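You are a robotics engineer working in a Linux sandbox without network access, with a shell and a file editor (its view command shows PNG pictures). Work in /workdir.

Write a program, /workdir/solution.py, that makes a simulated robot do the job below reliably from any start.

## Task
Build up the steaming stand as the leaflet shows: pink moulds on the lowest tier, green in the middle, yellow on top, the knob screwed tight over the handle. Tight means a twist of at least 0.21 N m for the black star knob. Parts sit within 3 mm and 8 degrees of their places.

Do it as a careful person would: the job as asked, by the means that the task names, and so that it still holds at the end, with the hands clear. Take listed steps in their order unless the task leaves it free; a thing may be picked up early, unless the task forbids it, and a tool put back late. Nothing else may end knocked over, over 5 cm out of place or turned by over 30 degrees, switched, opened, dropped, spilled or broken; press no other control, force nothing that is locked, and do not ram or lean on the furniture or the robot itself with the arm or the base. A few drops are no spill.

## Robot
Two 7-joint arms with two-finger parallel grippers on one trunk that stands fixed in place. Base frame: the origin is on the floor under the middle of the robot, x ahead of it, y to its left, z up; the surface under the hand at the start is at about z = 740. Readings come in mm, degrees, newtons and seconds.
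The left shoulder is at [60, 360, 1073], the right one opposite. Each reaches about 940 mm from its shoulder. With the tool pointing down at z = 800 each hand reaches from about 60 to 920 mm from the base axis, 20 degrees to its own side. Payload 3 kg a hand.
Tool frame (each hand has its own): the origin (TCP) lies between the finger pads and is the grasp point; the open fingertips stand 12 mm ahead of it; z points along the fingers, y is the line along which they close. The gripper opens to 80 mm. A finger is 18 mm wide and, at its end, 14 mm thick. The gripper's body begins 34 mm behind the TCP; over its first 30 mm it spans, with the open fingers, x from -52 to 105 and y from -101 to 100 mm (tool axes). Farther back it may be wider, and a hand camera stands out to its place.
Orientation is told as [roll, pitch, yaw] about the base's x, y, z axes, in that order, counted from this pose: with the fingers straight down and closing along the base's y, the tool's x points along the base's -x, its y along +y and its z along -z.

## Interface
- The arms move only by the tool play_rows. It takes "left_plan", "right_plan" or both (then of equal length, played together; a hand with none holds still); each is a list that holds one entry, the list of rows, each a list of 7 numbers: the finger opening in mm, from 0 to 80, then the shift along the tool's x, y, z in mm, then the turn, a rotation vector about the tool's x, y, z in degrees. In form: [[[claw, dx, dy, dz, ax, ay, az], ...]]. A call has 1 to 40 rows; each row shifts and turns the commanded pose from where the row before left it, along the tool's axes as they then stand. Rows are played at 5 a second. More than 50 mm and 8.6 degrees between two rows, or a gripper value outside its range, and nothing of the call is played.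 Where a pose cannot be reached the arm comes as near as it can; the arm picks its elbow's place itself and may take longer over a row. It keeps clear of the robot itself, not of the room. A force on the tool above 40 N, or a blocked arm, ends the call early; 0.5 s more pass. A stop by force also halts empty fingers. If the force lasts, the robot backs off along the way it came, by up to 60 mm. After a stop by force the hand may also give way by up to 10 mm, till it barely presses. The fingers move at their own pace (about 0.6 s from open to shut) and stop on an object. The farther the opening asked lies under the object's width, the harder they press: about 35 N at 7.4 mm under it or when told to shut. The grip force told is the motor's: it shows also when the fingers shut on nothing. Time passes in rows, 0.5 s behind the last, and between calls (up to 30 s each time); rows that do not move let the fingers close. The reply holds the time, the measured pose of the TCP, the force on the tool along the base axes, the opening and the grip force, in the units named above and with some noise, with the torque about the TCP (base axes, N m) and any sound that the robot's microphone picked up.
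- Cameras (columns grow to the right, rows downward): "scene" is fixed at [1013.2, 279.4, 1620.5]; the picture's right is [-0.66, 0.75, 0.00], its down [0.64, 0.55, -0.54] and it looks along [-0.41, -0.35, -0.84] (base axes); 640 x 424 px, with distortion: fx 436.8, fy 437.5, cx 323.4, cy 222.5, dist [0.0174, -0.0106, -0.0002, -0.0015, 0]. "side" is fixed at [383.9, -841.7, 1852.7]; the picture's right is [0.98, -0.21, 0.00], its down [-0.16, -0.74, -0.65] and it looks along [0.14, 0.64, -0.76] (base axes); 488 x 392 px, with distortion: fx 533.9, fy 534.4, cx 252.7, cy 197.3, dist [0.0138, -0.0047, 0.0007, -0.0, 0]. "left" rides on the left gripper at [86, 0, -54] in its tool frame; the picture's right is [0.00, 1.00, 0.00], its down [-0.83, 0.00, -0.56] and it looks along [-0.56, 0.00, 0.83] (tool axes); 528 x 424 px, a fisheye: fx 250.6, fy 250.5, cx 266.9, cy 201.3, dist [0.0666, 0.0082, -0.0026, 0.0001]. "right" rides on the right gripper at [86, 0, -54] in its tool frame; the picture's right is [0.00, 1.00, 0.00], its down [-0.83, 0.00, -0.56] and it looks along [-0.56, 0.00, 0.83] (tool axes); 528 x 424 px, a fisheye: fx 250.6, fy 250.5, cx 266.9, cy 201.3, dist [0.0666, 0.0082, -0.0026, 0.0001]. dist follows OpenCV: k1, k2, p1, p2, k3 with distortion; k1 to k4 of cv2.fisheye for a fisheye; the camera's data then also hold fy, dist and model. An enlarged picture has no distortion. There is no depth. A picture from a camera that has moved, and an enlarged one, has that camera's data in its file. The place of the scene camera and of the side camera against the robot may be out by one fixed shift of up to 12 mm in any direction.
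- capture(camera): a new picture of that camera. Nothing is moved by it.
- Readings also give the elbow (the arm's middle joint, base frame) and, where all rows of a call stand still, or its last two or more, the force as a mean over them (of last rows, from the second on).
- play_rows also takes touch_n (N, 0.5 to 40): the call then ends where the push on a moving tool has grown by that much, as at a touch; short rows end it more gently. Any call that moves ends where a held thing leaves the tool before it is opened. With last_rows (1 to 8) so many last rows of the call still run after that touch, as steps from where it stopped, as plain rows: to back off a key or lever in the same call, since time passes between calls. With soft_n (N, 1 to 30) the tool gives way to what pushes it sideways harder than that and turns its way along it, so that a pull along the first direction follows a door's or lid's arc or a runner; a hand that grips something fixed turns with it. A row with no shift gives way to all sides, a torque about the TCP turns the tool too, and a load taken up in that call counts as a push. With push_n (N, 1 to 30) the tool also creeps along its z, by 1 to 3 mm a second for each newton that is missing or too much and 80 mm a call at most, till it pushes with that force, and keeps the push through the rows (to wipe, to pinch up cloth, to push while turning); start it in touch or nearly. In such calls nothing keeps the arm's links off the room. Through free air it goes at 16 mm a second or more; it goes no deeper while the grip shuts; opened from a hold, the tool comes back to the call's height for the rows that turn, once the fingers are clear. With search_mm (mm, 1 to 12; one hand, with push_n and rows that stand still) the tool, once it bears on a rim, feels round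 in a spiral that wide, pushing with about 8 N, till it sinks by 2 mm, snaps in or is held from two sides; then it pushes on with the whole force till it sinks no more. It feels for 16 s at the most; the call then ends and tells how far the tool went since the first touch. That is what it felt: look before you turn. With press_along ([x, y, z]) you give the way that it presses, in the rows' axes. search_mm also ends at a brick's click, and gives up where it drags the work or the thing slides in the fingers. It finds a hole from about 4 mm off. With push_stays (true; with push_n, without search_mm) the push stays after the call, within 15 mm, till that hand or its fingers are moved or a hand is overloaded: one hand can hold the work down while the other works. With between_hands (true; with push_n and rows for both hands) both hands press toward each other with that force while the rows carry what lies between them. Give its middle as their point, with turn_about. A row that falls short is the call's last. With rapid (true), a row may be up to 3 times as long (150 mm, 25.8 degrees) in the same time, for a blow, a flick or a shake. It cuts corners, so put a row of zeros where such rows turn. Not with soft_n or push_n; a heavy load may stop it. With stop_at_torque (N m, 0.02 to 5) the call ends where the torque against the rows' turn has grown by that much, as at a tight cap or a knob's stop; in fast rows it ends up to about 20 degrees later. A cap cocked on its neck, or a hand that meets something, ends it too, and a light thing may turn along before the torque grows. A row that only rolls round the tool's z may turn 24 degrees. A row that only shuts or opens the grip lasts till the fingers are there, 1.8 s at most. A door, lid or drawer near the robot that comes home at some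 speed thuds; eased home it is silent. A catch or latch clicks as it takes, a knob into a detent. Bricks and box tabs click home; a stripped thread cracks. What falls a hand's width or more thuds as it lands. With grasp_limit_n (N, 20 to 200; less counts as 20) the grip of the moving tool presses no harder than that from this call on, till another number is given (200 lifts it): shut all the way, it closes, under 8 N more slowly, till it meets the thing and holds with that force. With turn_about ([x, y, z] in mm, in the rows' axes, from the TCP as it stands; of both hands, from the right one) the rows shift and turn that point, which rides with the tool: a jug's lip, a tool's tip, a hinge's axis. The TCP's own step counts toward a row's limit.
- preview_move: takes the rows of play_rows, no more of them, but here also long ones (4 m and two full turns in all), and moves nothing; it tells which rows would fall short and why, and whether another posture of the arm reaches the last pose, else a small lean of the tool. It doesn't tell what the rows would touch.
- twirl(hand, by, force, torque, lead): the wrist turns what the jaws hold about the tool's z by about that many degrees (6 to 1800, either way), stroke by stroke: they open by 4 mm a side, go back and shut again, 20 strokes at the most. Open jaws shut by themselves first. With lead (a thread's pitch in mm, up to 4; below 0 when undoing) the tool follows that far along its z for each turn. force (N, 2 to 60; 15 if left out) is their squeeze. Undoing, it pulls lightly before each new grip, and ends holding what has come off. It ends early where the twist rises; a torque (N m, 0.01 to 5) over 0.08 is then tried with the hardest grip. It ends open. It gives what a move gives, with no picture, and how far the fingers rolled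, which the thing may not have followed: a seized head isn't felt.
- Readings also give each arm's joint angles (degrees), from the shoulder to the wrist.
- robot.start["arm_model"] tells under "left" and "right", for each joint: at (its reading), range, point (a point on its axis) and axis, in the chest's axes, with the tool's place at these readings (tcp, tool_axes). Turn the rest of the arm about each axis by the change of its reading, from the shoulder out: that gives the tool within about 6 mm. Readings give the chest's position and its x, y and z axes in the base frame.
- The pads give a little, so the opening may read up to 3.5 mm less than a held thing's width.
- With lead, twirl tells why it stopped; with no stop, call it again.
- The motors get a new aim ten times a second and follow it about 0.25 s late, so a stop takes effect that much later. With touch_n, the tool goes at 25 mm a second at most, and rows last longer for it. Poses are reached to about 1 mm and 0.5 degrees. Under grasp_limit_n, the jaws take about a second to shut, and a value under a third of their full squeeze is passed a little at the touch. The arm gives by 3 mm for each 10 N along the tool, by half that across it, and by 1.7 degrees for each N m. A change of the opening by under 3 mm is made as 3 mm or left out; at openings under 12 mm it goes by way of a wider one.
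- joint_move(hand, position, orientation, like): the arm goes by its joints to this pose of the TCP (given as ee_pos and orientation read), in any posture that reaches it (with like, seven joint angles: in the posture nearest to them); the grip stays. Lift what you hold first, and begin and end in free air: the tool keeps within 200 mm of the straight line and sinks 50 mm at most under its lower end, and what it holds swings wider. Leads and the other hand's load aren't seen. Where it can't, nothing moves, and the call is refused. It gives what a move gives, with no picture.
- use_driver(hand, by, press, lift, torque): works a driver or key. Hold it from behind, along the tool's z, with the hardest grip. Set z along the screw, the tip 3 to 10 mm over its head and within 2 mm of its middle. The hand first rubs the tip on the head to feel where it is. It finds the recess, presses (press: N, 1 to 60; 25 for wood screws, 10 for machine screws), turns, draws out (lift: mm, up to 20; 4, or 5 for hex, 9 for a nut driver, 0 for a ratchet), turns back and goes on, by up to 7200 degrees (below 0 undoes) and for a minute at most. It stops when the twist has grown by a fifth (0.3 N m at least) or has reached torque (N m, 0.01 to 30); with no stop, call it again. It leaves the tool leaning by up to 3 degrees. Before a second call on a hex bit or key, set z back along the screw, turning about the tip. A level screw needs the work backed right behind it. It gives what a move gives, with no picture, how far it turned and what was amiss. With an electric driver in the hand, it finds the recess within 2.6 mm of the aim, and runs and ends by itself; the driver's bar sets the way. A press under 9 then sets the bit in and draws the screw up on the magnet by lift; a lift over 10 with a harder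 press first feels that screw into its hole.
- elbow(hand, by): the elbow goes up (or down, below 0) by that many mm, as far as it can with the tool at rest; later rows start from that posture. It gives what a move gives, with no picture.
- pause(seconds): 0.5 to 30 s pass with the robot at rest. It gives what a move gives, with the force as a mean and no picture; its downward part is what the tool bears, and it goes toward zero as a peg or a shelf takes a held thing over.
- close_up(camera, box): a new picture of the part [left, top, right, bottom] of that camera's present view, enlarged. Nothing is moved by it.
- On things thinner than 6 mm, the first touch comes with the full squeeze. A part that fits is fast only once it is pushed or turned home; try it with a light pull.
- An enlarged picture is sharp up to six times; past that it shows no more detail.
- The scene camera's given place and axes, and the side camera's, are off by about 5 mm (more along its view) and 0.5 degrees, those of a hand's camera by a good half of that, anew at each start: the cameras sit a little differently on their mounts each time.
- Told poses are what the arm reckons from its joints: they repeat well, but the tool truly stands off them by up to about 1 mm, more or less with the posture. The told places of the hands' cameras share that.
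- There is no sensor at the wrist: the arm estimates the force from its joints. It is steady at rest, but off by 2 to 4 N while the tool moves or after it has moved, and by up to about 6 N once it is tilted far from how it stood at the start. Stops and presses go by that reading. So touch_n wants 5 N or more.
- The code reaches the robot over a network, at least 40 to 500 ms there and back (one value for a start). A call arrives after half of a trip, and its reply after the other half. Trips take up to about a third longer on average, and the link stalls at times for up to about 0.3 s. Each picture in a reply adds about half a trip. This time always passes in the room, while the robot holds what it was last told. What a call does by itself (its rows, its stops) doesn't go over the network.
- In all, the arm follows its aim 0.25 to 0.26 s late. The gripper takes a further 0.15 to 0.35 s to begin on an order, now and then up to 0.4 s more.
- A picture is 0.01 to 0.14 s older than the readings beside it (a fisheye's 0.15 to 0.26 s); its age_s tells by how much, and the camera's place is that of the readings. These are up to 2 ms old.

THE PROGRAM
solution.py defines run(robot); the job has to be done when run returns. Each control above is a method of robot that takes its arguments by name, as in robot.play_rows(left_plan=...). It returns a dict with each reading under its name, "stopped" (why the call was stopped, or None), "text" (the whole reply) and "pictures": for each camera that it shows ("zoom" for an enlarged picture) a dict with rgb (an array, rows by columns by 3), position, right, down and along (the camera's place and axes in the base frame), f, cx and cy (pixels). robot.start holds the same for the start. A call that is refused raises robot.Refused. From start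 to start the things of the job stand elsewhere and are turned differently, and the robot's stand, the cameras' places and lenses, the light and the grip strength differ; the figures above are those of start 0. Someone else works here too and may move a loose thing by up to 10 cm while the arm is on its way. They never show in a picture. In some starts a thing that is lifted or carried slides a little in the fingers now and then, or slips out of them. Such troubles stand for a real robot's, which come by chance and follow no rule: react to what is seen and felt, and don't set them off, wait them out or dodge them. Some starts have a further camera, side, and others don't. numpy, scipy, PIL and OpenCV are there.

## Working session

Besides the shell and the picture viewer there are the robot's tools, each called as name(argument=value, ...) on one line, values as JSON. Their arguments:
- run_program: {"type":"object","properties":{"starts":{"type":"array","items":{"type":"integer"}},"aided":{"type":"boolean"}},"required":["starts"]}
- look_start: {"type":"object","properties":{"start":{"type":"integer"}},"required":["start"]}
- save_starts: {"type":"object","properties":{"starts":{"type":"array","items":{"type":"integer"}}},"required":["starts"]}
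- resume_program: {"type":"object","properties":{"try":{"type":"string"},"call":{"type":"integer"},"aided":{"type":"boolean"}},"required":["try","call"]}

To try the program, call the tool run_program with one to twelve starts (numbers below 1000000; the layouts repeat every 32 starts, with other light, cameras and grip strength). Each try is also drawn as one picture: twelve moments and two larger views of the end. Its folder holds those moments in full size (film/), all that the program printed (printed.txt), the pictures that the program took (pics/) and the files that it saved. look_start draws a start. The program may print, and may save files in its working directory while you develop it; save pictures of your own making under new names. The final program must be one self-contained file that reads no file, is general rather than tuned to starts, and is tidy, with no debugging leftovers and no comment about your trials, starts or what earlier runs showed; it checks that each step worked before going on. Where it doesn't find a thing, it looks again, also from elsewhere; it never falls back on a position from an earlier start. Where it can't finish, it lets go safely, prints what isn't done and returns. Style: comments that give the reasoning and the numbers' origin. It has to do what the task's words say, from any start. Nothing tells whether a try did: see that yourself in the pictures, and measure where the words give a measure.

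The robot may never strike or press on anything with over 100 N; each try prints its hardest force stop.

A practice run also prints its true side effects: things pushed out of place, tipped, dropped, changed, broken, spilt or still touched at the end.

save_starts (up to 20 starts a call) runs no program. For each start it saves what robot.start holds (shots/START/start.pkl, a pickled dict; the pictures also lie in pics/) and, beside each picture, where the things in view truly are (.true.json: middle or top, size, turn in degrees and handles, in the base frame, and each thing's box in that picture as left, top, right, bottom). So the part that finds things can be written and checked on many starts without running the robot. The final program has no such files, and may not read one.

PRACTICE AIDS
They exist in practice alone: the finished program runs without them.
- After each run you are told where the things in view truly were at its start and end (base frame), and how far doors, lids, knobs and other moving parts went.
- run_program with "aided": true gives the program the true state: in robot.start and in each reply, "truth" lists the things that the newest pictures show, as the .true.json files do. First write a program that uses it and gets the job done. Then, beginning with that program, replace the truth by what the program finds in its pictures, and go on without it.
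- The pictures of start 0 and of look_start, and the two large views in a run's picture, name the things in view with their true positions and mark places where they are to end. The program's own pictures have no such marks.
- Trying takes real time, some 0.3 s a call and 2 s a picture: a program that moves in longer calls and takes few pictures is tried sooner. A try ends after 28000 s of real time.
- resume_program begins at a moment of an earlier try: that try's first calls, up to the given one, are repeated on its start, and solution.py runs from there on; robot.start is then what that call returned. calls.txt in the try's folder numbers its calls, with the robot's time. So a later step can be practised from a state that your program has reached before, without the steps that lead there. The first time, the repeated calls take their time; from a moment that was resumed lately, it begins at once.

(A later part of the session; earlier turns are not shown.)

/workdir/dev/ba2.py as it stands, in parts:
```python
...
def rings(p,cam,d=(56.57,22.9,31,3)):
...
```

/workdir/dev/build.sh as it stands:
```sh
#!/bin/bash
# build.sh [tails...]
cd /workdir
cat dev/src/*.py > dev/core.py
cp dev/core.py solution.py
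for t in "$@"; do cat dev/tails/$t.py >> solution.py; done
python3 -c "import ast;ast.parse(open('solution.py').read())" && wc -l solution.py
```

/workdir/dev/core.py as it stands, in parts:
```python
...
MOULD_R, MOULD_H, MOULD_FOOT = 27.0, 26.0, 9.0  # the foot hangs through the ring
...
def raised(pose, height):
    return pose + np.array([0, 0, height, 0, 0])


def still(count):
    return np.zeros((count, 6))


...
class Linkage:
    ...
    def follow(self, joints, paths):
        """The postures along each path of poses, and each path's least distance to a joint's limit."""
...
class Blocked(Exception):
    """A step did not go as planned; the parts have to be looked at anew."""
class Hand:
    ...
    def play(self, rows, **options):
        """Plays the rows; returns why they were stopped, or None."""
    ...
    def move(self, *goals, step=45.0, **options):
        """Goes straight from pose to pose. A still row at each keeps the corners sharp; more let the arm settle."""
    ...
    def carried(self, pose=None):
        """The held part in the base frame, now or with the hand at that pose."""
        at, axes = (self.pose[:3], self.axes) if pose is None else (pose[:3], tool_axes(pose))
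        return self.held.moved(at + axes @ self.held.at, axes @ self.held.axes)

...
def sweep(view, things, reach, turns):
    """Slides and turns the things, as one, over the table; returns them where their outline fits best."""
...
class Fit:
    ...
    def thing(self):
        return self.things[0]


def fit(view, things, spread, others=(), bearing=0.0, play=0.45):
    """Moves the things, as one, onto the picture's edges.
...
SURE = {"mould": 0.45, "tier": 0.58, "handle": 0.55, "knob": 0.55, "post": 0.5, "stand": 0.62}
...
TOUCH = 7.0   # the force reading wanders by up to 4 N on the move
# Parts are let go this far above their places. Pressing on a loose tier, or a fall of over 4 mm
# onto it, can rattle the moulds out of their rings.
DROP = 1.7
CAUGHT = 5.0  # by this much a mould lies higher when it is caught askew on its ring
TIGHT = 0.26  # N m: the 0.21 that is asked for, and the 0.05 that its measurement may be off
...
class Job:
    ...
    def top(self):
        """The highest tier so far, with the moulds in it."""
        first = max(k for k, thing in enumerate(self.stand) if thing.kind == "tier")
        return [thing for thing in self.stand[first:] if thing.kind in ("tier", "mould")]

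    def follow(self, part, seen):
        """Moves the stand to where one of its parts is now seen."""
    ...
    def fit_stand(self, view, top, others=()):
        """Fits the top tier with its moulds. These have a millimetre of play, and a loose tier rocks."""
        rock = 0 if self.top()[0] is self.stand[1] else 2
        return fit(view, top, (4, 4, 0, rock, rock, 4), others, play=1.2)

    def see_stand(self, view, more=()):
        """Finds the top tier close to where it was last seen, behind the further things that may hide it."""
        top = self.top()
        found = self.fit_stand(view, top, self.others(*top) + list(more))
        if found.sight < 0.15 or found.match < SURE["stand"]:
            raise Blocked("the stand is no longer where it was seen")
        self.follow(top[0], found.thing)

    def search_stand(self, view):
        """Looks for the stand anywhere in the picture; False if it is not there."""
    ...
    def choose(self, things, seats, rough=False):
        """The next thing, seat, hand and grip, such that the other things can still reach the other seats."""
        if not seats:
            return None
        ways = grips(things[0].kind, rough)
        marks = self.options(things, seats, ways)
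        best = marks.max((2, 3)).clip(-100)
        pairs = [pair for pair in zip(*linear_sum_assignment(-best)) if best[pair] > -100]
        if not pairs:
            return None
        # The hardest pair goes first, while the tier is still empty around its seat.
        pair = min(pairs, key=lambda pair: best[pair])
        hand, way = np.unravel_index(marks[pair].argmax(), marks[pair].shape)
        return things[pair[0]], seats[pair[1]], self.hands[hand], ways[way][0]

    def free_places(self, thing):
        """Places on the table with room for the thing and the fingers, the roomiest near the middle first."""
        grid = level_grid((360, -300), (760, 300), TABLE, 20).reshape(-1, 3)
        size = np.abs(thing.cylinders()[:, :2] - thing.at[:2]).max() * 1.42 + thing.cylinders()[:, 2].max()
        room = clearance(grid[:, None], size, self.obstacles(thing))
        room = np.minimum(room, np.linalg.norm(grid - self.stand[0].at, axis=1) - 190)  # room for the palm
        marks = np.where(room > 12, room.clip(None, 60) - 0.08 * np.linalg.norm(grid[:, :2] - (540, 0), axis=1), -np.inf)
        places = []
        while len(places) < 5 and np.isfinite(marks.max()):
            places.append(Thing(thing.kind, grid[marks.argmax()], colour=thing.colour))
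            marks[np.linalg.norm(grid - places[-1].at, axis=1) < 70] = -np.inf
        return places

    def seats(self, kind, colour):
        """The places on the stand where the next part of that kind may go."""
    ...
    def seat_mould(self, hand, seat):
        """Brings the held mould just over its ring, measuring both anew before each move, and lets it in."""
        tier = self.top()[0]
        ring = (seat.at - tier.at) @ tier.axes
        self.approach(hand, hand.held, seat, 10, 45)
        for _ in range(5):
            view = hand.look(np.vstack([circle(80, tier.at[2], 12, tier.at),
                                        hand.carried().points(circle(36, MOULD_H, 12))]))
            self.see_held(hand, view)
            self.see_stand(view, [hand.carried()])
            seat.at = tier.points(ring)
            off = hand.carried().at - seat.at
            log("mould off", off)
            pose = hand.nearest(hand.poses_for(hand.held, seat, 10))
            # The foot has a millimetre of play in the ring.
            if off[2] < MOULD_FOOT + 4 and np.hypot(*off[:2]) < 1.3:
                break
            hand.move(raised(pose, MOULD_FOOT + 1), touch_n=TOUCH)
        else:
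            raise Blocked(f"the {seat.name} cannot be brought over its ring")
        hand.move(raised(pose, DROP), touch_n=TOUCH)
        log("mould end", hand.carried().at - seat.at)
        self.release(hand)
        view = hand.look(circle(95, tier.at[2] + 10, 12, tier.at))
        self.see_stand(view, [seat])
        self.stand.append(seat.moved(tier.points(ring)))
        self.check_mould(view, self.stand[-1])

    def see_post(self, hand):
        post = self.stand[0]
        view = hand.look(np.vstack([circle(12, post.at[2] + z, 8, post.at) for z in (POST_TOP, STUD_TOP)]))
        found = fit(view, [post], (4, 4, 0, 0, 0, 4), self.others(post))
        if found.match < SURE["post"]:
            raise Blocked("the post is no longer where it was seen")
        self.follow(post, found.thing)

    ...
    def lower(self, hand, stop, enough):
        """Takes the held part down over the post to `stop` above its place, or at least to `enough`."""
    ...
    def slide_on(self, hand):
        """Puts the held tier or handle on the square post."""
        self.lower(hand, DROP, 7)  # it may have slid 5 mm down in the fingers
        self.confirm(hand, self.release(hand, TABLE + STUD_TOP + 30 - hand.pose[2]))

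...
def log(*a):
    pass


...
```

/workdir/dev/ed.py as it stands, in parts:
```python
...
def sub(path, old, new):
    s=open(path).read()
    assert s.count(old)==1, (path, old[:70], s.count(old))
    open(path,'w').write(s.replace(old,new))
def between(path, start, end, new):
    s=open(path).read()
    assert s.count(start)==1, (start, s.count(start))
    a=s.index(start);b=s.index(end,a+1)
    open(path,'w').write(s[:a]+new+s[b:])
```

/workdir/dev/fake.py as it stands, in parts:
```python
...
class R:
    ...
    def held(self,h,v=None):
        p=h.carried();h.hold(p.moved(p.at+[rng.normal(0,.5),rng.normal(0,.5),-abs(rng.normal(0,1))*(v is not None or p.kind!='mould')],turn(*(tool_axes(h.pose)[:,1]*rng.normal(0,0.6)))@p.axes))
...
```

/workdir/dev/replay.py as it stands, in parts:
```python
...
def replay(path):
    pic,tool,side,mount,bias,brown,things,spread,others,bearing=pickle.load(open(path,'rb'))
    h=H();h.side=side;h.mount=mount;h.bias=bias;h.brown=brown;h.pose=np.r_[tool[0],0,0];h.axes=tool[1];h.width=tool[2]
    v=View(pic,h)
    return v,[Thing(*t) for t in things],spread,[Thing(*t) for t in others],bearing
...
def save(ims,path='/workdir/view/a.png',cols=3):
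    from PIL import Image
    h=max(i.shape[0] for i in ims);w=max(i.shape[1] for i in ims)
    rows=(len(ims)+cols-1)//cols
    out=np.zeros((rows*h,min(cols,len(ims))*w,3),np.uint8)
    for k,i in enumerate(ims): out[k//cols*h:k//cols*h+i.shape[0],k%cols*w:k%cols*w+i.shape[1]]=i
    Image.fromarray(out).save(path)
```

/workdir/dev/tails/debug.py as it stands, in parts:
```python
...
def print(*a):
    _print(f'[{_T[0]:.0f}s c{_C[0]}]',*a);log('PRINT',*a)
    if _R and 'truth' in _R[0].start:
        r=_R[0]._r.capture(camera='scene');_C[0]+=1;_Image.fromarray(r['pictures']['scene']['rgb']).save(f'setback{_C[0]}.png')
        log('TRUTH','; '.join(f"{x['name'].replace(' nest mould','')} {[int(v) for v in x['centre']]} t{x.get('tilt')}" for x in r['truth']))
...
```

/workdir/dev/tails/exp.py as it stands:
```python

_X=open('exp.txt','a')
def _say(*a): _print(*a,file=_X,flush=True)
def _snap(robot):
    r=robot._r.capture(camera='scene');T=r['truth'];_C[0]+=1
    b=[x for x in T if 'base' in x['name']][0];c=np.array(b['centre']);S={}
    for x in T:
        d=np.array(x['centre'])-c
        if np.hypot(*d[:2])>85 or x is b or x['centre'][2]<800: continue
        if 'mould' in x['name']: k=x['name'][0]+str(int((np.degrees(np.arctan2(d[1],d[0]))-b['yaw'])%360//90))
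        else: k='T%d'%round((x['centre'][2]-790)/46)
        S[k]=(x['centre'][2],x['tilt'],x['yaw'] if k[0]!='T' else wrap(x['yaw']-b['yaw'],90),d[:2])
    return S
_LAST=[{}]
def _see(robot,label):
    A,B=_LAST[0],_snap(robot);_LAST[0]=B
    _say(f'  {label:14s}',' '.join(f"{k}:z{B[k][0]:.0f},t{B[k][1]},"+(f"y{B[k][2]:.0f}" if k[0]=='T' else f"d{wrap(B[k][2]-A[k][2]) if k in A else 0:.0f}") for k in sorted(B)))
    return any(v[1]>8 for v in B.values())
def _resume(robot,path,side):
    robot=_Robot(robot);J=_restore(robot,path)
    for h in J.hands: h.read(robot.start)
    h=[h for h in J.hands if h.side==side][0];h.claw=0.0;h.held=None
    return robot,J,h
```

```bash
mkdir -p /workdir/dev/mj; cd /workdir/dev/mj; cat > scan.py <<'E'
# My own guess at the hub: does a wall that just touches the post ever give a far too deep contact?
import mujoco,numpy as np
from scipy.spatial.transform import Rotation as R
def model(kind):
    g='';a=''
    for k in range(4):
        c,s=np.cos(k*np.pi/2),np.sin(k*np.pi/2)
        if kind.startswith('box'):
            w=0.0056 if kind=='box_short' else 0.009
            g+=f'<geom type="box" size="0.0025 {w} 0.023" pos="{0.0081*c} {0.0081*s} 0.023" euler="0 0 {90*k}"/>'
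        else:
            P=[(5.6,-5.6),(5.6,5.6)]+[(11*np.cos(t),11*np.sin(t)) for t in np.linspace(-np.pi/4,np.pi/4,5)]
            V=' '.join(f'{(x*c-y*s)/1e3} {(x*s+y*c)/1e3} {z}' for x,y in P for z in (0,0.046))
            a+=f'<mesh name="m{k}" vertex="{V}"/>';g+=f'<geom type="mesh" mesh="m{k}"/>'
    return mujoco.MjModel.from_xml_string(f'<mujoco><asset>{a}</asset><worldbody><geom type="box" size="0.005 0.005 0.0835" pos="0 0 0.0215"/><body><freejoint/>{g}</body></worldbody></mujoco>')
rng=np.random.default_rng(0)
for kind in ('box_short','box_long','mesh'):
    m=model(kind);d=mujoco.MjData(m)
    for yaw in (0,0.05,0.2,0.5,1,2,3,5):
        n=bad=0;worst=0
        for _ in range(20000):
            ang=rng.uniform(0,2*np.pi);t=rng.uniform(0,1.8)
            r=R.from_rotvec([t*np.cos(ang),t*np.sin(ang),0],degrees=True)*R.from_euler('z',yaw*rng.uniform(.7,1.3),degrees=True)
            p=np.r_[rng.uniform(-.0007,.0007,2),0]
            # true overlap: post corners in the hub's frame at both ends
            M=r.as_matrix();pen=-1
            for z in (0,0.046):
                for x in (-.005,.005):
                    for y in (-.005,.005):
                        q=M.T@(np.array([x,y,z])-p);pen=max(pen,abs(q[0])-.0056,abs(q[1])-.0056)
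            if not 0<pen<0.0002: continue
            d.qpos[:3]=p;d.qpos[3:]=np.roll(r.as_quat(),1);mujoco.mj_kinematics(m,d);mujoco.mj_collision(m,d)
            n+=1;dep=-min([c.dist for c in d.contact[:d.ncon]],default=0)
            if dep>pen+0.0004: bad+=1;worst=max(worst,dep)
        print(kind,yaw,n,bad,round(worst*1e3,1))
E
timeout 500 python3 scan.py
```

```text
box_short 0 5204 0 0.0
box_short 0.05 5185 0 0.0
box_short 0.2 5370 0 0.0
box_short 0.5 5519 0 0.0
box_short 1 5745 0 0.0
box_short 2 4568 0 0.0
box_short 3 3242 0 0.0
box_short 5 1424 0 0.0
box_long 0 5134 0 0.0
box_long 0.05 5263 0 0.0
box_long 0.2 5244 0 0.0
box_long 0.5 5572 0 0.0
box_long 1 5640 0 0.0
box_long 2 4551 0 0.0
box_long 3 3267 0 0.0
box_long 5 1447 0 0.0
mesh 0 5064 0 0.0
mesh 0.05 5045 0 0.0
mesh 0.2 5395 0 0.0
mesh 0.5 5600 0 0.0
mesh 1 5763 0 0.0
mesh 2 4573 0 0.0
mesh 3 3197 0 0.0
mesh 5 1447 0 0.0
```

```bash
cd /workdir/dev/mj; cat > dyn.py <<'E'
import mujoco,numpy as np,itertools,sys
from scipy.spatial.transform import Rotation as R
def tier(hub,ring):
    g=''
    for k in range(4):
        c,s=np.cos(k*np.pi/2),np.sin(k*np.pi/2)
        g+=f'<geom type="box" size="0.0025 0.008 0.023" pos="{0.0081*c} {0.0081*s} 0.023" euler="0 0 {90*k}" mass="0.008"/>' if hub=='box' else f'<geom type="mesh" mesh="h" euler="0 0 {90*k}" mass="0.008"/>'
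    for x,y in ((.04,.04),(-.04,.04),(-.04,-.04),(.04,-.04)):
        for j in range(12):
            a=j*30;c,s=np.cos(np.radians(a)),np.sin(np.radians(a))
            g+=f'<geom type="box" size="0.004 0.0075 0.0015" pos="{x+0.027*c} {y+0.027*s} 0.0015" euler="0 0 {a}" mass="0.0012"/>' if ring=='box' else f'<geom type="mesh" mesh="r" pos="{x} {y} 0" euler="0 0 {a}" mass="0.0012"/>'
    return g
def model(hub,ring,mould,dt,solref,solimp,cone,imp,noslip,fr):
    P=[(5.6,-5.6),(5.6,5.6)]+[(11*np.cos(t),11*np.sin(t)) for t in np.linspace(-np.pi/4,np.pi/4,5)]
    H=' '.join(f'{x/1e3} {y/1e3} {z}' for x,y in P for z in (0,0.046))
    Rv=' '.join(f'{r*np.cos(t)} {r*np.sin(t)} {z}' for r in (.0235,.031) for t in (-np.pi/12,np.pi/12) for z in (0,0.003))
    F=' '.join(f'{r*np.cos(t)} {r*np.sin(t)} {z}' for r,z in ((.0195,0),(.02185,.009)) for t in np.arange(24)*np.pi/12)
    B=' '.join(f'{r*np.cos(t)} {r*np.sin(t)} {z}' for r,z in ((.027,.009),(.027,.026)) for t in np.arange(24)*np.pi/12)
    mg='<geom type="mesh" mesh="f" mass="0.008"/>'+('<geom type="cylinder" size="0.027 0.0085" pos="0 0 0.0175" mass="0.025"/>' if mould=='cyl' else '<geom type="mesh" mesh="b" mass="0.025"/>')
    ms=''.join(f'<body pos="{x} {y} {0.074-0.006+dz}" gravcomp="0"><freejoint/>{mg}</body>' for x,y,dz in ((.04,.04,0),(-.04,.04,0),(-.04,-.04,0.003)))
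    return mujoco.MjModel.from_xml_string(f'''<mujoco><option timestep="{dt}" cone="{cone}" impratio="{imp}" noslip_iterations="{noslip}" integrator="implicitfast"/>
    <default><geom solref="{solref}" solimp="{solimp}" friction="{fr} 0.005 0.0001" condim="4"/></default>
    <asset><mesh name="h" vertex="{H}"/><mesh name="r" vertex="{Rv}"/><mesh name="f" vertex="{F}"/><mesh name="b" vertex="{B}"/></asset>
    <worldbody><geom type="plane" size="1 1 1"/><body><freejoint/><geom type="cylinder" size="0.07 0.006" pos="0 0 0.006" mass="0.4"/><geom type="box" size="0.005 0.005 0.0835" pos="0 0 0.0955" mass="0.05"/><geom type="cylinder" size="0.011 0.031" pos="0 0 0.043" mass="0.03"/></body>
    <body pos="0 0 0.074"><freejoint/>{tier(hub,ring)}</body>{ms}</worldbody></mujoco>''')
rng=np.random.default_rng(0)
def trial(m,drop=0.003,yaw=0):
    d=mujoco.MjData(m);d.qpos[7:9]+=rng.uniform(-.0004,.0004,2);d.qpos[10:14]=np.roll(R.from_euler('z',yaw+rng.uniform(-.5,.5),degrees=True).as_quat(),1)
    for k in (14,21,28): d.qpos[k:k+2]+=rng.uniform(-.0004,.0004,2);d.qpos[k+3:k+7]=np.roll(R.from_euler('z',rng.uniform(0,360),degrees=True).as_quat(),1)
    q=d.qpos[28:35].copy();q[2]=0.068+drop;hi=0
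    n=int(0.3/m.opt.timestep)
    for i in range(n): d.qpos[28:35]=q;d.qvel[24:30]=0;mujoco.mj_step(m,d)
    for i in range(2*n):
        mujoco.mj_step(m,d);hi=max(hi,d.qpos[16],d.qpos[23])
    return (hi-0.068)*1e3
if __name__=='__main__':
  for hub,ring,mould in (('box','box','cyl'),('mesh','mesh','mesh'),('mesh','mesh','cyl')):
    for dt,solref,solimp,cone,imp,noslip,fr in ((0.002,'0.004 1','0.95 0.99 0.001','elliptic',10,0,0.6),(0.002,'0.004 1','0.99 0.999 0.001','elliptic',10,3,0.6),(0.002,'0.004 1','0.99 0.999 0.001','elliptic',10,0,1.0),(0.002,'0.004 1','0.95 0.99 0.001','pyramidal',1,3,0.6)):
        m=model(hub,ring,mould,dt,solref,solimp,cone,imp,noslip,fr)
        print(hub,ring,mould,dt,solref,solimp,cone,imp,noslip,fr,np.round([trial(m) for _ in range(8)],1),flush=True)
E
time timeout 550 python3 dyn.py
```

```text
box box cyl 0.002 0.004 1 0.95 0.99 0.001 elliptic 10 0 0.6 [1.  1.2 1.1 1.  0.7 0.8 0.9 0.9]
box box cyl 0.002 0.004 1 0.99 0.999 0.001 elliptic 10 3 0.6 [0.6 0.5 0.6 1.2 0.9 1.2 1.2 1.2]
box box cyl 0.002 0.004 1 0.99 0.999 0.001 elliptic 10 0 1.0 [0.9 1.  1.2 1.  0.6 1.3 0.6 1.2]
box box cyl 0.002 0.004 1 0.95 0.99 0.001 pyramidal 1 3 0.6 [1.  1.2 1.2 1.2 1.1 0.7 1.2 0.8]
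mesh mesh mesh 0.002 0.004 1 0.95 0.99 0.001 elliptic 10 0 0.6 [1.1 1.1 0.7 0.8 1.1 1.  1.3 1. ]
mesh mesh mesh 0.002 0.004 1 0.99 0.999 0.001 elliptic 10 3 0.6 [0.8 1.  0.4 0.9 1.  1.2 0.6 0.3]
mesh mesh mesh 0.002 0.004 1 0.99 0.999 0.001 elliptic 10 0 1.0 [1.2 0.  0.1 0.1 0.9 0.5 0.7 1.2]
mesh mesh mesh 0.002 0.004 1 0.95 0.99 0.001 pyramidal 1 3 0.6 [1.2 0.3 1.1 1.  0.5 1.1 0.5 0.7]
mesh mesh cyl 0.002 0.004 1 0.95 0.99 0.001 elliptic 10 0 0.6 [1.1 0.4 0.4 1.1 0.9 1.3 1.  1.2]
mesh mesh cyl 0.002 0.004 1 0.99 0.999 0.001 elliptic 10 3 0.6 [0.9 0.8 0.7 1.2 1.3 0.2 0.4 0.9]
mesh mesh cyl 0.002 0.004 1 0.99 0.999 0.001 elliptic 10 0 1.0 [1.1 0.8 0.7 0.1 0.2 1.1 1.3 1. ]
mesh mesh cyl 0.002 0.004 1 0.95 0.99 0.001 pyramidal 1 3 0.6 [0.5 1.3 1.  0.5 1.2 0.6 0.7 0.1]
real	0m41.975s
user	0m41.669s
sys	0m0.058s
```

```bash
cd /workdir/dev; sed -i 's/return any(v\[1\]>8 for v in B.values())/return any(v[1]>8 or (k in A and k[0]!="T" and abs(v[0]-A[k][0])>6) for k,v in B.items())/' tails/exp.py; cat > tails/t6.py <<'E'

def run(robot):
    robot,J,h=_resume(robot,'/workdir/runs/035_start9/state155.pkl','left')
    p=h.pose.copy()
    _see(robot,'start')
    for rep in range(6):
        for dz in (3,3.5,4,4.5,5,5.5,6,7) if rep<2 else (7,):
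            row=np.r_[h.axes.T@(0,0,-dz+(last if rep<2 and dz>3 else 0)),0,0,0];last=dz
            n=int(np.linalg.norm(row)/0.7)+1
            h.play(np.vstack([np.tile(row/n,(n,1)),still(3)]))
            if _see(robot,f'down {dz} {h.pose[2]-p[2]:.1f} F{h.force}'): return
        h.move(p,step=0.7)
        if _see(robot,'up'): return
E
./build.sh debug exp t6
```

```text
1671 solution.py
```

resume_program(try="035_start9", call=167, aided=true)

```text
start 9: the program ran to its end; ended at 377 s after 53 calls; force stops 0; side effects: ss green3 is still touched; picture: runs/039_start9/film.png
truly, at the start (base frame, mm): steaming stand base middle [712.0, -16.0, 837.0], turned -83.0 degrees; pink nest mould middle [447.0, -6.0, 753.0], turned 105.0 degrees; pink nest mould middle [693.0, -187.0, 753.0], turned -60.0 degrees; pink nest mould middle [868.0, 252.0, 753.0], turned -86.0 degrees; pink nest mould middle [466.0, -123.0, 753.0], turned -179.0 degrees; steaming tier middle [902.0, 100.0, 763.0], turned -91.0 degrees; green nest mould middle [703.0, 226.0, 753.0], turned -64.0 degrees; green nest mould middle [636.0, -296.0, 753.0], turned -140.0 degrees; green nest mould middle [722.0, -283.0, 753.0], turned 82.0 degrees; green nest mould middle [772.0, 116.0, 753.0], turned 108.0 degrees; steaming tier middle [888.0, -130.0, 763.0], turned -82.0 degrees; yellow nest mould middle [644.0, 133.0, 753.0], turned 156.0 degrees; yellow nest mould middle [476.0, -241.0, 753.0], turned -11.0 degrees; yellow nest mould middle [857.0, -282.0, 753.0], turned -115.0 degrees; yellow nest mould middle [441.0, 122.0, 753.0], turned -109.0 degrees; wooden lifting handle middle [563.0, -38.0, 747.0], turned 43.0 degrees
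truly, at the end (base frame, mm): steaming stand base middle [712.0, -16.0, 837.0], turned -83.0 degrees; pink nest mould middle [756.0, -51.0, 775.0], turned 95.0 degrees; pink nest mould middle [668.0, 19.0, 775.0], turned 61.0 degrees; pink nest mould middle [747.0, 29.0, 775.0], turned 145.0 degrees; pink nest mould middle [677.0, -60.0, 775.0], turned 100.0 degrees; steaming tier middle [712.0, -16.0, 837.0], turned -83.0 degrees; green nest mould middle [748.0, 29.0, 824.0], turned -4.0 degrees; green nest mould middle [636.0, -296.0, 753.0], turned -140.0 degrees; green nest mould middle [668.0, 20.0, 821.0], turned -118.0 degrees; green nest mould middle [678.0, -60.0, 819.0], turned -112.0 degrees; steaming tier middle [888.0, -130.0, 763.0], turned -82.0 degrees; yellow nest mould middle [644.0, 133.0, 753.0], turned 156.0 degrees; yellow nest mould middle [476.0, -241.0, 753.0], turned -11.0 degrees; yellow nest mould middle [857.0, -282.0, 753.0], turned -115.0 degrees; yellow nest mould middle [441.0, 122.0, 753.0], turned -109.0 degrees; wooden lifting handle middle [563.0, -38.0, 747.0], turned 43.0 degrees
```

```bash
cd /workdir; cat $(ls -d runs/* | tail -1)/exp.txt
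```

```text
  start          T1:z837,t1,y0 g1:z820,t1,d0 g2:z820,t1,d0 g3:z824,t0,d0
  down 3 -3.0 F[-1.6  0.8  0.8] T1:z837,t0,y0 g1:z821,t0,d0 g2:z821,t0,d0 g3:z821,t0,d0
  down 3.5 -3.0 F[-1.6  0.8  1. ] T1:z837,t0,y0 g1:z821,t0,d0 g2:z821,t0,d0 g3:z821,t0,d0
  down 4 -3.1 F[-1.9  0.8  1.5] T1:z837,t0,y0 g1:z821,t0,d0 g2:z821,t0,d0 g3:z821,t0,d0
  down 4.5 -3.2 F[-2.1  1.1  3.2] T1:z837,t0,y0 g1:z821,t0,d0 g2:z821,t0,d0 g3:z821,t0,d0
  down 5 -3.3 F[-2.1  1.   3. ] T1:z837,t1,y0 g1:z822,t1,d0 g2:z821,t1,d0 g3:z821,t0,d0
  down 5.5 -3.5 F[-1.7  0.2  4.5] T1:z837,t1,y0 g1:z822,t1,d0 g2:z821,t1,d0 g3:z820,t0,d0
  down 6 -3.4 F[-1.7  0.2  4.5] T1:z837,t1,y0 g1:z822,t1,d0 g2:z821,t1,d0 g3:z820,t0,d0
  down 7 -3.8 F[-2.5  1.6  6.4] T1:z837,t1,y0 g1:z822,t1,d0 g2:z821,t1,d0 g3:z820,t1,d0
  up             T1:z837,t1,y-1 g1:z822,t1,d0 g2:z821,t1,d0 g3:z820,t1,d0
  down 3 -3.9 F[-2.1  0.4  5.1] T1:z837,t2,y0 g1:z823,t2,d0 g2:z821,t2,d0 g3:z820,t1,d0
  down 3.5 -4.1 F[-2.3  0.6  5.4] T1:z837,t2,y0 g1:z823,t2,d0 g2:z821,t2,d0 g3:z820,t1,d0
  down 4 -4.3 F[-2.7  1.6  6.8] T1:z837,t2,y0 g1:z823,t2,d1 g2:z821,t2,d1 g3:z819,t2,d0
  down 4.5 -4.4 F[-2.5  1.5  6.6] T1:z837,t2,y0 g1:z823,t2,d0 g2:z821,t2,d0 g3:z819,t2,d0
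  down 5 -4.5 F[-2.5  1.6  6.5] T1:z837,t2,y0 g1:z823,t2,d0 g2:z821,t2,d0 g3:z819,t2,d0
  down 5.5 -4.6 F[-3.6  2.5  9.1] T1:z837,t2,y0 g1:z823,t2,d0 g2:z821,t2,d0 g3:z819,t2,d0
  down 6 -4.5 F[-3.4  2.4  8.8] T1:z837,t2,y0 g1:z823,t2,d0 g2:z821,t2,d0 g3:z819,t2,d0
  down 7 -4.6 F[-1.2  1.4  9.8] T1:z837,t2,y0 g1:z824,t2,d-1 g2:z821,t2,d-1 g3:z819,t2,d-1
  up             T1:z837,t2,y0 g1:z823,t2,d0 g2:z821,t2,d0 g3:z819,t2,d1
  down 7 -4.7 F[-4.1  2.5 14.1] T1:z837,t2,y0 g1:z824,t2,d0 g2:z821,t2,d0 g3:z819,t2,d0
  up             T1:z837,t2,y0 g1:z824,t2,d0 g2:z821,t2,d0 g3:z819,t2,d0
  down 7 -4.9 F[-6.2  2.1 17.8] T1:z837,t3,y0 g1:z824,t3,d1 g2:z821,t3,d1 g3:z819,t3,d0
  up             T1:z837,t2,y0 g1:z824,t2,d-1 g2:z821,t2,d-1 g3:z819,t2,d-1
  down 7 -5.0 F[-5.8  1.1 20.6] T1:z837,t3,y0 g1:z824,t3,d0 g2:z821,t3,d0 g3:z819,t3,d1
  up             T1:z837,t3,y0 g1:z824,t3,d0 g2:z821,t3,d0 g3:z819,t3,d-1
  down 7 -5.0 F[-5.6  0.  24. ] T1:z837,t3,y0 g1:z824,t3,d0 g2:z821,t3,d0 g3:z819,t3,d1
  up             T1:z837,t3,y0 g1:z824,t3,d0 g2:z821,t3,d0 g3:z819,t3,d-1
```

```bash
cd /workdir; grep -n -B14 -A3 "slipped out" runs/035_start5/log.txt | cut -c1-420; echo; grep -n -B10 -A1 "post is no longer" runs/035_start8/log.txt | cut -c1-260; grep -h NEWPLACE runs/035_start*/log.txt | cut -c1-150 | head -20
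```

```text
429-   WATCH c199 base [699.  31.] -79.0 tier:z837 t0 y0 | tier:z883 t0 y0
430-fit 156 right tier 1 m 0.8 s 0.71 at [698.7   32.18 859.69] yaw 100.97 lean 0.05 d [-0.04  0.42 -0.31]
431-on 0.8 [-0.04  0.42 -0.31] 0.05 -0.15
432-== advance c199 t=388
433-== pick c199 t=388 right ('yellow mould', array([ 931.23, -249.03,  740.  ]))
434-  play c201 right 42  -> [ 930.   -247.7   821.68  350.19   45.  ] w 64.2 F [ 1.4 -2.   1.8] J [   6   71   -1   55  -47   14 -122] 
435-   WATCH c202 base [699.  31.] -79.0 tier:z837 t0 y0 | tier:z883 t0 y0
436-fit 157 right yellow mould 1 m 0.97 s 1.0 at [ 930.86 -249.82  740.  ] yaw -0.0 lean 0.0 d [-0.37  0.46  0.  ]
437-  play c203 right 5  -> [ 928.2  -249.7   806.58  350.11   45.  ] w 64.2 F [ 1.7 -0.1  0.4] J [   6   73   -2   54  -47   13 -121] 
438-  play c204 right 5 {'touch_n': 7.0} -> [ 928.9  -249.2   765.98  350.11   45.  ] w 64.2 F [ 2.1 -0.4  3.5] J [   6   81   -2   46  -46   14 -122] 
439-  play c205 right 1  -> [ 929.   -248.9   766.28  349.76   44.9 ] w 52.5 F [ 0.7 -1.1  3.5] J [   7   81   -2   46  -46   14 -122] 
440-  play c206 right 1  -> [ 929.   -248.9   766.28  349.76   44.9 ] w 52.5 F [ 0.6 -1.3  3.5] J [   7   81   -2   46  -46   14 -122] 
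441-   SOUND ['heard: thud']
442-  play c207 right 23  -> [ 925.2  -245.6   990.88  349.81   45.  ] w 32.5 F [ 1.2 -0.1  2. ] J [   3   51    6   67  -44   23 -130] ?
443:PRINT Setback: the yellow mould slipped out of the fingers.
444-TRUTH steaming stand base [699, 31, 837] t0; pink [730, 78, 775] t0; pink [667, -15, 775] t0; pink [651, 63, 775] t0; pink [745, 0, 775] t0; steaming tier [698, 32, 837] t0; green [745, 1, 821] t0; green [730, 79, 821] t0; green [651, 64, 821] t0; green [666, -15, 821] t0; steaming tier [699, 32, 883] t0; yellow [452, 212, 753] t0; yellow [682, -120, 753] t0; yellow [951, -235, 755] t3; yellow [696, 165, 753] t0;
445-== free_hands c208 t=408
446-  play c209 right 1  -> [ 925.4  -246.1   990.38  349.81   45.  ] w 48.8 F [ 1.4 -1.1  1.1] J [   3   51    6   67  -43   23 -130] 

399-  play c181 left 5 {'touch_n': 7.0} -> [896.7  100.6  778.51  10.08  50.1 ] w 39.7 F [-0.6 -0.2 -3. ] J [ 17  78   1  46 -69  23 -95] 
400-  play c182 left 1  -> [896.7  100.6  778.51  10.1   50.2 ] w 21.2 F [-0.3 -0.2 -2.1] J [ 17  78   1  46 -69  23 -95] 
401-  play c183 left 1  -> [896.7  100.6  778.51  10.08  50.1 ] w 21.2 F [-0.4  0.6 -2.7] J [ 17  78   1  46 -69  23 -95] 
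402-== slide_on c183 t=432 left
403-  play c184 left 19  -> [683.5  -70.   985.81  11.77  50.2 ] w 21.2 F [-1.9 -0.7 -0.1] J [ 33  32   8  94 -73  42 -77] 
404-   WATCH c185 base [723. -23.] -88.0 tier:z837 t0 y0
405-fit 145 left tier 1 m 0.74 s 0.68 at [686.14 -69.64 946.59] yaw 1.88 lean 0.3 d [ 0.33  0.01 -0.72]
406-fit 146 left tier 1 m 0.76 s 0.68 at [686.06 -69.63 946.48] yaw 1.84 lean 0.46 d [ 0.26  0.03 -0.83]
407-   WATCH c186 base [723. -23.] -88.0 tier:z837 t0 y0
408-fit 147 left post 1 m 0.19 s 0.89 at [726.41 -26.59 740.  ] yaw 0.39 lean 0.0 d [ 1.03 -2.05 -0.  ]
409:PRINT Setback: the post is no longer where it was seen.
410-TRUTH steaming stand base [723, -23, 837] t0; pink [681, 16, 775] t0; pink [684, -64, 775] t0; pink [764, -61, 775] t0; pink [761, 19, 775] t0; steaming tier [688, -70, 970] t0; green [766, -61, 821] t0; green [683, 16, 821] t0; green [686, -64, 821] t0; g
   NEWPLACE c199 t=395 green nest mould [536. 129. 767.] tilt 90 nearest old 117.26
   NEWPLACE c228 t=447 green nest mould [530. 141. 767.] tilt 90 nearest old 13.42
   NEWPLACE c244 t=470 green nest mould [518. 150. 767.] tilt 90 nearest old 15.0
   NEWPLACE c213 t=421 yellow nest mould [ 951. -235.  753.] tilt 0 nearest old 25.0
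   NEWPLACE c299 t=589 wooden lifting handle [ 539. -180.  747.] tilt 0 nearest old 240.3
   NEWPLACE c331 t=647 wooden lifting handle [460. 120. 747.] tilt 0 nearest old 81.47
   NEWPLACE c196 t=468 steaming tier [421.  60. 763.] tilt 0 nearest old 481.66
   NEWPLACE c320 t=767 yellow nest mould [641. 264. 753.] tilt 0 nearest old 80.92
   NEWPLACE c44 t=95 steaming tier [539. 239. 763.] tilt 0 nearest old 388.7
   NEWPLACE c193 t=372 green nest mould [440.  -3. 753.] tilt 0 nearest old 348.73
   NEWPLACE c210 t=402 green nest mould [ 440. -122.  753.] tilt 0 nearest old 119.0
   NEWPLACE c232 t=444 green nest mould [461.  -1. 753.] tilt 0 nearest old 21.1
```

```bash
cd /workdir; cat dev/mont.py | head -20; python3 - <<'E'
from PIL import Image
a=[Image.open(f'/workdir/runs/035_start8/fit{n}.jpg') for n in (146,147)]
W=sum(i.width for i in a);H=max(i.height for i in a);o=Image.new('RGB',(W,H));x=0
for i in a:o.paste(i,(x,0));x+=i.width
o.save('/workdir/view/a.png');print(o.size)
E
grep -E "^fit .* (tier 5|tier 4|post)" runs/035_start8/log.txt | cut -c1-170 | sed -n 1,22p
```

```text
import sys,numpy as np,cv2
from PIL import Image
# mont.py out cols [rot] files...
out=sys.argv[1];cols=int(sys.argv[2]);fs=sys.argv[3:]
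rot=False;size=528
while fs[0].startswith('-'):
    o=fs.pop(0)
    if o=='-r': rot=True
    else: size=int(o[2:])
ims=[]
for f in fs:
    im=np.array(Image.open(f).convert('RGB'))
    if rot: im=im[::-1,::-1].copy()
    s=size/max(im.shape[:2]);im=cv2.resize(im,None,fx=s,fy=s,interpolation=cv2.INTER_AREA if s<1 else cv2.INTER_CUBIC)
    c=np.zeros((size,size,3),np.uint8);c[:im.shape[0],:im.shape[1]]=im[:size,:size]
    cv2.putText(c,f.split('/')[-1][:-4],(4,16),0,0.5,(255,255,0),1)
    ims.append(c)
while len(ims)%cols: ims.append(np.zeros_like(ims[0]))
Image.fromarray(np.vstack([np.hstack(ims[k:k+cols]) for k in range(0,len(ims),cols)])).save(out)
(1056, 528)
fit 71 right tier 4 m 0.9 s 0.54 at [724.53 -24.75 768.  ] yaw 2.03 lean 0.0 d [ 3.6  -3.34  0.  ]
fit 74 right tier 4 m 0.89 s 0.55 at [724.41 -24.71 768.  ] yaw 1.99 lean 0.0 d [-0.12  0.04  0.  ]
fit 75 right tier 4 m 0.91 s 0.65 at [724.34 -24.36 768.  ] yaw 2.05 lean 0.0 d [-0.07  0.35  0.  ]
fit 77 right tier 5 m 0.92 s 0.69 at [724.26 -24.2  768.  ] yaw 1.92 lean 0.0 d [-0.08  0.16  0.  ]
fit 82 right tier 5 m 0.95 s 0.65 at [723.58 -23.46 768.  ] yaw 1.99 lean 0.0 d [-0.67  0.74 -0.  ]
fit 90 right post 1 m 0.89 s 0.89 at [724.61 -23.92 740.  ] yaw 3.05 lean 0.0 d [ 1.03 -0.46  0.  ]
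fit 128 right tier 4 m 0.89 s 0.54 at [725.19 -23.41 814.  ] yaw 91.89 lean 0.32 d [-0.05  0.29  0.  ]
fit 131 right tier 4 m 0.93 s 0.53 at [725.14 -23.48 814.  ] yaw 91.89 lean 0.78 d [-0.05 -0.07  0.  ]
fit 132 right tier 4 m 0.91 s 0.54 at [725.08 -23.26 814.  ] yaw 92.0 lean 0.36 d [-0.06  0.22  0.  ]
fit 134 right tier 5 m 0.99 s 0.65 at [725.5  -23.48 814.  ] yaw 92.17 lean 0.46 d [ 0.42 -0.22  0.  ]
fit 139 right tier 5 m 0.94 s 0.62 at [725.71 -23.95 814.  ] yaw 91.94 lean 0.28 d [ 0.22 -0.47  0.  ]
fit 147 left post 1 m 0.19 s 0.89 at [726.41 -26.59 740.  ] yaw 0.39 lean 0.0 d [ 1.03 -2.05 -0.  ]
fit 148 left tier 5 m 0.4 s 0.72 at [722.39 -20.21 814.  ] yaw 91.92 lean 1.8 d [1.06 1.24 0.  ]
fit 149 left tier 5 m 0.39 s 0.72 at [722.37 -20.22 814.  ] yaw 91.92 lean 1.83 d [1.54 0.72 0.  ]
fit 150 left tier 5 m 0.2 s 0.38 at [ 946.5  -443.31  814.  ] yaw 94.25 lean 1.73 d [ 6.42 -1.61  0.  ]
fit 151 left tier 5 m 0.26 s 0.71 at [651.71 110.93 814.  ] yaw 95.56 lean 1.19 d [-2.12 -0.88  0.  ]
fit 152 right tier 5 m 0.65 s 0.76 at [726.18 -24.04 814.  ] yaw 93.22 lean 0.24 d [0.9  0.52 0.  ]
fit 153 right tier 5 m 0.4 s 0.26 at [644.28 375.58 814.  ] yaw 95.29 lean 1.14 d [-3.25  0.39  0.  ]
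fit 154 right tier 5 m 0.27 s 0.44 at [626.74 332.49 814.  ] yaw 50.52 lean 2.03 d [1.71 0.05 0.  ]
fit 155 right tier 5 m 0.28 s 0.28 at [508.2  104.94 814.01] yaw 93.42 lean 3.19 d [ 0.67 -1.76  0.01]
fit 156 right tier 5 m 0.95 s 0.76 at [725.63 -23.97 814.  ] yaw 92.15 lean 0.9 d [-0.56  0.07  0.  ]
fit 158 right tier 5 m 0.97 s 0.68 at [725.77 -24.08 814.  ] yaw 92.07 lean 0.55 d [ 0.14 -0.11  0.  ]
```

View /workdir/view/a.png

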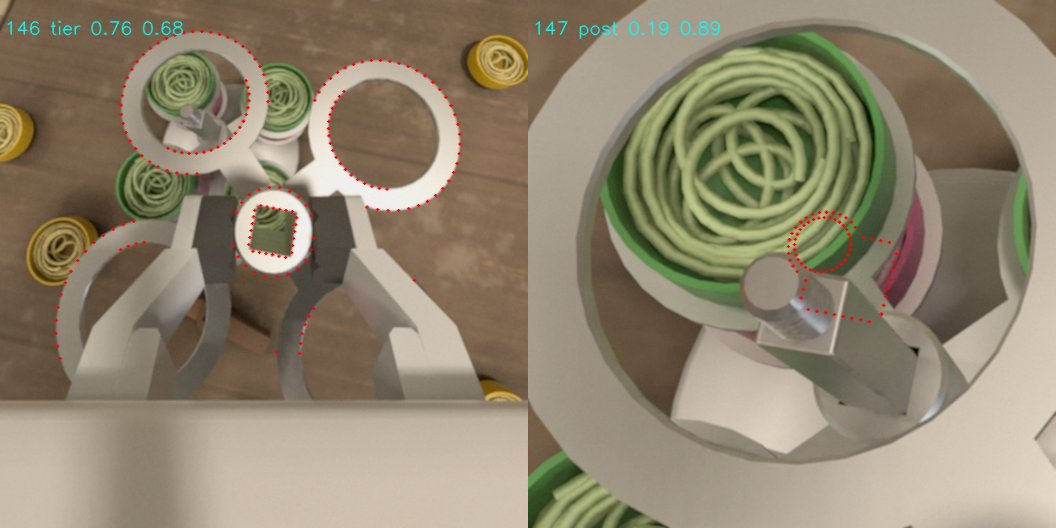

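```bash
cd /workdir/dev; cat replay.py ed.py; cp -r src bak/src_ctx_a; cat > /tmp/p.py <<'E'
import sys,glob,re;sys.path.insert(0,'/workdir/dev')
from replay import *
for d in sorted(glob.glob('/workdir/runs/03[25]_*')):
    for l in open(d+'/log.txt'):
        m=re.match(r'fit (\d+) \w+ post',l)
        if m:
            view,things,spread,others,b=replay(f'{d}/fit{int(m[1]):03d}.pkl')
            r=[]
            for f in (fit(view,things,spread,others),fit(view,things,(8,8,0,0,0,4),others),fit(view,sweep(view,things,9,[0]),(3,3,0,0,0,4),others)):
                r.append(f'{f.match:.2f} {np.round(f.thing.at[:2]-things[0].at[:2],1)}')
            print(d[-11:],m[1],r)
E
timeout 300 python3 /tmp/p.py 2>&1 | head -30
```

```text
import sys,pickle,numpy as np,cv2
sys.path.insert(0,'/workdir/dev')
from core import *
import core
np.set_printoptions(suppress=True,precision=2,linewidth=170)
class H: pass
def replay(path):
    pic,tool,side,mount,bias,brown,things,spread,others,bearing=pickle.load(open(path,'rb'))
    h=H();h.side=side;h.mount=mount;h.bias=bias;h.brown=brown;h.pose=np.r_[tool[0],0,0];h.axes=tool[1];h.width=tool[2]
    v=View(pic,h)
    return v,[Thing(*t) for t in things],spread,[Thing(*t) for t in others],bearing
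def over(v,things,others=None,scale=2,box=None,text='',pts=None):
    im=(255*(v.rgb/255.)**0.6).astype(np.uint8)
    im=cv2.resize(im,None,fx=scale,fy=scale,interpolation=cv2.INTER_CUBIC)
    P=v.outline(things,others)[0] if pts is None else pts
    for u,w in (v.project(P)+0.5)*scale-0.5:
        if abs(u)<5000 and abs(w)<5000: cv2.circle(im,(int(u*8),int(w*8)),10,(0,255,255),-1,cv2.LINE_AA,3)
    if box is not None:
        l,t,r,b=[int(x*scale) for x in box];im=im[t:b,l:r].copy()
    cv2.putText(im,text,(4,18),0,0.55,(255,255,0),1,cv2.LINE_AA)
    return im
def save(ims,path='/workdir/view/a.png',cols=3):
    from PIL import Image
    h=max(i.shape[0] for i in ims);w=max(i.shape[1] for i in ims)
    rows=(len(ims)+cols-1)//cols
    out=np.zeros((rows*h,min(cols,len(ims))*w,3),np.uint8)
    for k,i in enumerate(ims): out[k//cols*h:k//cols*h+i.shape[0],k%cols*w:k%cols*w+i.shape[1]]=i
    Image.fromarray(out).save(path)
M='/workdir/dev/src/20_motion.py';V='/workdir/dev/src/30_vision.py';J='/workdir/dev/src/40_job.py';P='/workdir/dev/src/10_parts.py'
def sub(path, old, new):
    s=open(path).read()
    assert s.count(old)==1, (path, old[:70], s.count(old))
    open(path,'w').write(s.replace(old,new))
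def between(path, start, end, new):
    s=open(path).read()
    assert s.count(start)==1, (start, s.count(start))
    a=s.index(start);b=s.index(end,a+1)
    open(path,'w').write(s[:a]+new+s[b:])
032_start27 82 ['0.97 [-0.2 -0.8]', '0.96 [-0.1 -0.8]', '0.97 [-0.2 -0.8]']
032_start27 162 ['0.90 [0.2 0. ]', '0.90 [0.2 0. ]', '0.88 [0.2 0. ]']
032_start27 314 ['0.95 [ 0.7 -0.8]', '0.95 [ 0.7 -0.8]', '0.95 [ 0.7 -0.8]']
/032_start5 93 ['0.93 [-0.2 -0.9]', '0.93 [-0.2 -0.9]', '0.93 [-0.2 -0.9]']
/032_start5 224 ['0.93 [-0.1  1.4]', '0.92 [-0.1  1.4]', '0.46 [ 6.  -9.2]']
/032_start8 90 ['0.92 [-0.3 -0.3]', '0.92 [-0.3 -0.3]', '0.92 [-0.3 -0.3]']
/032_start8 380 ['0.27 [-0.9  1.8]', '0.48 [-0.2 -6.1]', '0.88 [ 4.7 -2.4]']
/032_start8 403 ['0.88 [-2.4  2.7]', '0.88 [-2.4  2.7]', '0.88 [-2.4  2.7]']
/032_start9 88 ['0.85 [-1.  1.]', '0.82 [-1.  1.]', '0.85 [-1.  1.]']
/032_start9 186 ['0.84 [-0.1 -0.6]', '0.85 [-0.1 -0.6]', '0.84 [-0.1 -0.6]']
/032_start9 376 ['0.93 [-0.4  0.7]', '0.95 [-0.4  0.7]', '0.40 [0.5 7.3]']
/032_start9 398 ['0.97 [-0.5  1.1]', '0.97 [-0.5  1.1]', '0.97 [-0.5  1.1]']
/035_start1 90 ['0.88 [ 0.3 -0.2]', '0.88 [ 0.3 -0.2]', '0.88 [ 0.3 -0.2]']
/035_start5 92 ['0.89 [ 0.8 -0.8]', '0.89 [ 0.8 -0.8]', '0.16 [5.5 3.2]']
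/035_start5 155 ['0.85 [-0.4  0.8]', '0.85 [-0.4  0.7]', '0.84 [-0.4  0.8]']
/035_start8 90 ['0.89 [ 1.  -0.5]', '0.92 [ 1.1 -0.5]', '0.88 [ 1.1 -0.5]']
/035_start8 147 ['0.19 [ 1.  -2.1]', '0.93 [-4.3  2.3]', '0.88 [-4.2  2.4]']
/035_start8 171 ['0.88 [0.1 0.1]', '0.88 [0.1 0.1]', '0.88 [0.1 0.1]']
/035_start9 82 ['0.93 [-0.2  0.6]', '0.93 [-0.2  0.6]', '0.93 [-0.2  0.6]']
```

```bash
cd /workdir/dev; python3 - <<'E'
from ed import *
between(J,'# Parts are let go this far above','CAUGHT =','''# A loose tier that is knocked, or forced over, can throw its moulds out of their rings. So parts
# come down the last 3 mm at 3 mm a second, and are let go just as they lie in their places.
LANDING, GENTLE = 3.0, 0.6
''')
sub(J,'''        found = fit(view, [post], (4, 4, 0, 0, 0, 4), self.others(post))
''','''        # The two hands' cameras may disagree by 5 mm.
        fits = [fit(view, start, (4, 4, 0, 0, 0, 4), self.others(post)) for start in ([post], sweep(view, [post], 9, [0]))]
        found = max(fits, key=lambda each: each.match)
''')
sub(J,'''        top = self.top()
        found = self.fit_stand(view, top, self.others(*top) + list(more))
        if found.sight < 0.15 or found.match < SURE["stand"]:
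            raise Blocked("the stand is no longer where it was seen")
        self.follow(top[0], found.thing)
''','''        top = self.top()
        for reach in (0, 10):
            found = self.fit_stand(view, sweep(view, top, reach, [0]), self.others(*top) + list(more))
            if found.sight > 0.15 and found.match > SURE["stand"]:
                return self.follow(top[0], found.thing)
        raise Blocked("the stand is no longer where it was seen")
''')
sub(J,'''        pairs = [pair for pair in zip(*linear_sum_assignment(-best)) if best[pair] > -100]
''','''        pairs = [pair for pair in zip(*linear_sum_assignment(-best))
                 if best[pair] > -100 and (rough or self.balances(seats[pair[1]]))]
''')
sub(J,'''    def free_places(self, thing):''','''    def balances(self, seat):
        """A loose tier tips under one mould, or two side by side; so its second goes opposite the first."""
        tier, *moulds = self.top()
        return tier is self.stand[1] or len(moulds) != 1 or np.linalg.norm(seat.at - moulds[0].at) > 100

    def free_places(self, thing):''')
sub(J,'''            if off[2] < MOULD_FOOT + 4 and np.hypot(*off[:2]) < 1.3:''','''            if off[2] < MOULD_FOOT + 4 and np.hypot(*off[:2]) < 1.1:''')
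sub(J,'''        hand.move(raised(pose, DROP), touch_n=TOUCH)
        log("mould end", hand.carried().at - seat.at)
''','''        hand.move(raised(pose, LANDING), touch_n=TOUCH)
        # The held mould's rounded rim makes it seem 0.7 mm lower than it is.
        hand.move(raised(pose, -1.0), step=GENTLE, touch_n=TOUCH)
        log("mould end", hand.carried().at - seat.at)
''')
sub(J,'''        self.lower(hand, DROP, 7)  # it may have slid 5 mm down in the fingers
''','''        self.lower(hand, LANDING, 8)  # it may have slid 5 mm down in the fingers
        hand.move(raised(hand.pose, -2 * LANDING), step=GENTLE, touch_n=TOUCH)
        log("slid", hand.carried().at - self.seats(hand.held.kind, "")[0].at)
''')
E
./build.sh debug; grep -n "DROP" src/*.py; cat dry.sh; timeout 500 ./dry.sh 0 2>&1 | tail -12 | cut -c1-200
```

```text
1648 solution.py
#!/bin/bash
cd /workdir; export OMP_NUM_THREADS=1 OPENBLAS_NUM_THREADS=1
python3 dev/fake.py $1 $(seq 0 2 31) > /tmp/d0.txt 2>&1 & python3 dev/fake.py $1 $(seq 1 2 31) > /tmp/d1.txt 2>&1; wait; cat /tmp/d0.txt /tmp/d1.txt | sort -n | cut -c1-330
  File "/workdir/dev/core.py", line 1456, in advance
  File "/workdir/dev/core.py", line 1456, in advance
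  File "/workdir/dev/core.py", line 1495, in build
  File "/workdir/dev/core.py", line 1495, in build
  File "/workdir/dev/fake.py", line 64, in dry
  File "/workdir/dev/fake.py", line 64, in dry
  File "/workdir/dev/fake.py", line 69, in <module>
  File "/workdir/dev/fake.py", line 69, in <module>
Traceback (most recent call last):
Traceback (most recent call last):
TypeError: dry.<locals>.<lambda>() got an unexpected keyword argument 'level_tier'
TypeError: dry.<locals>.<lambda>() got an unexpected keyword argument 'level_tier'
```

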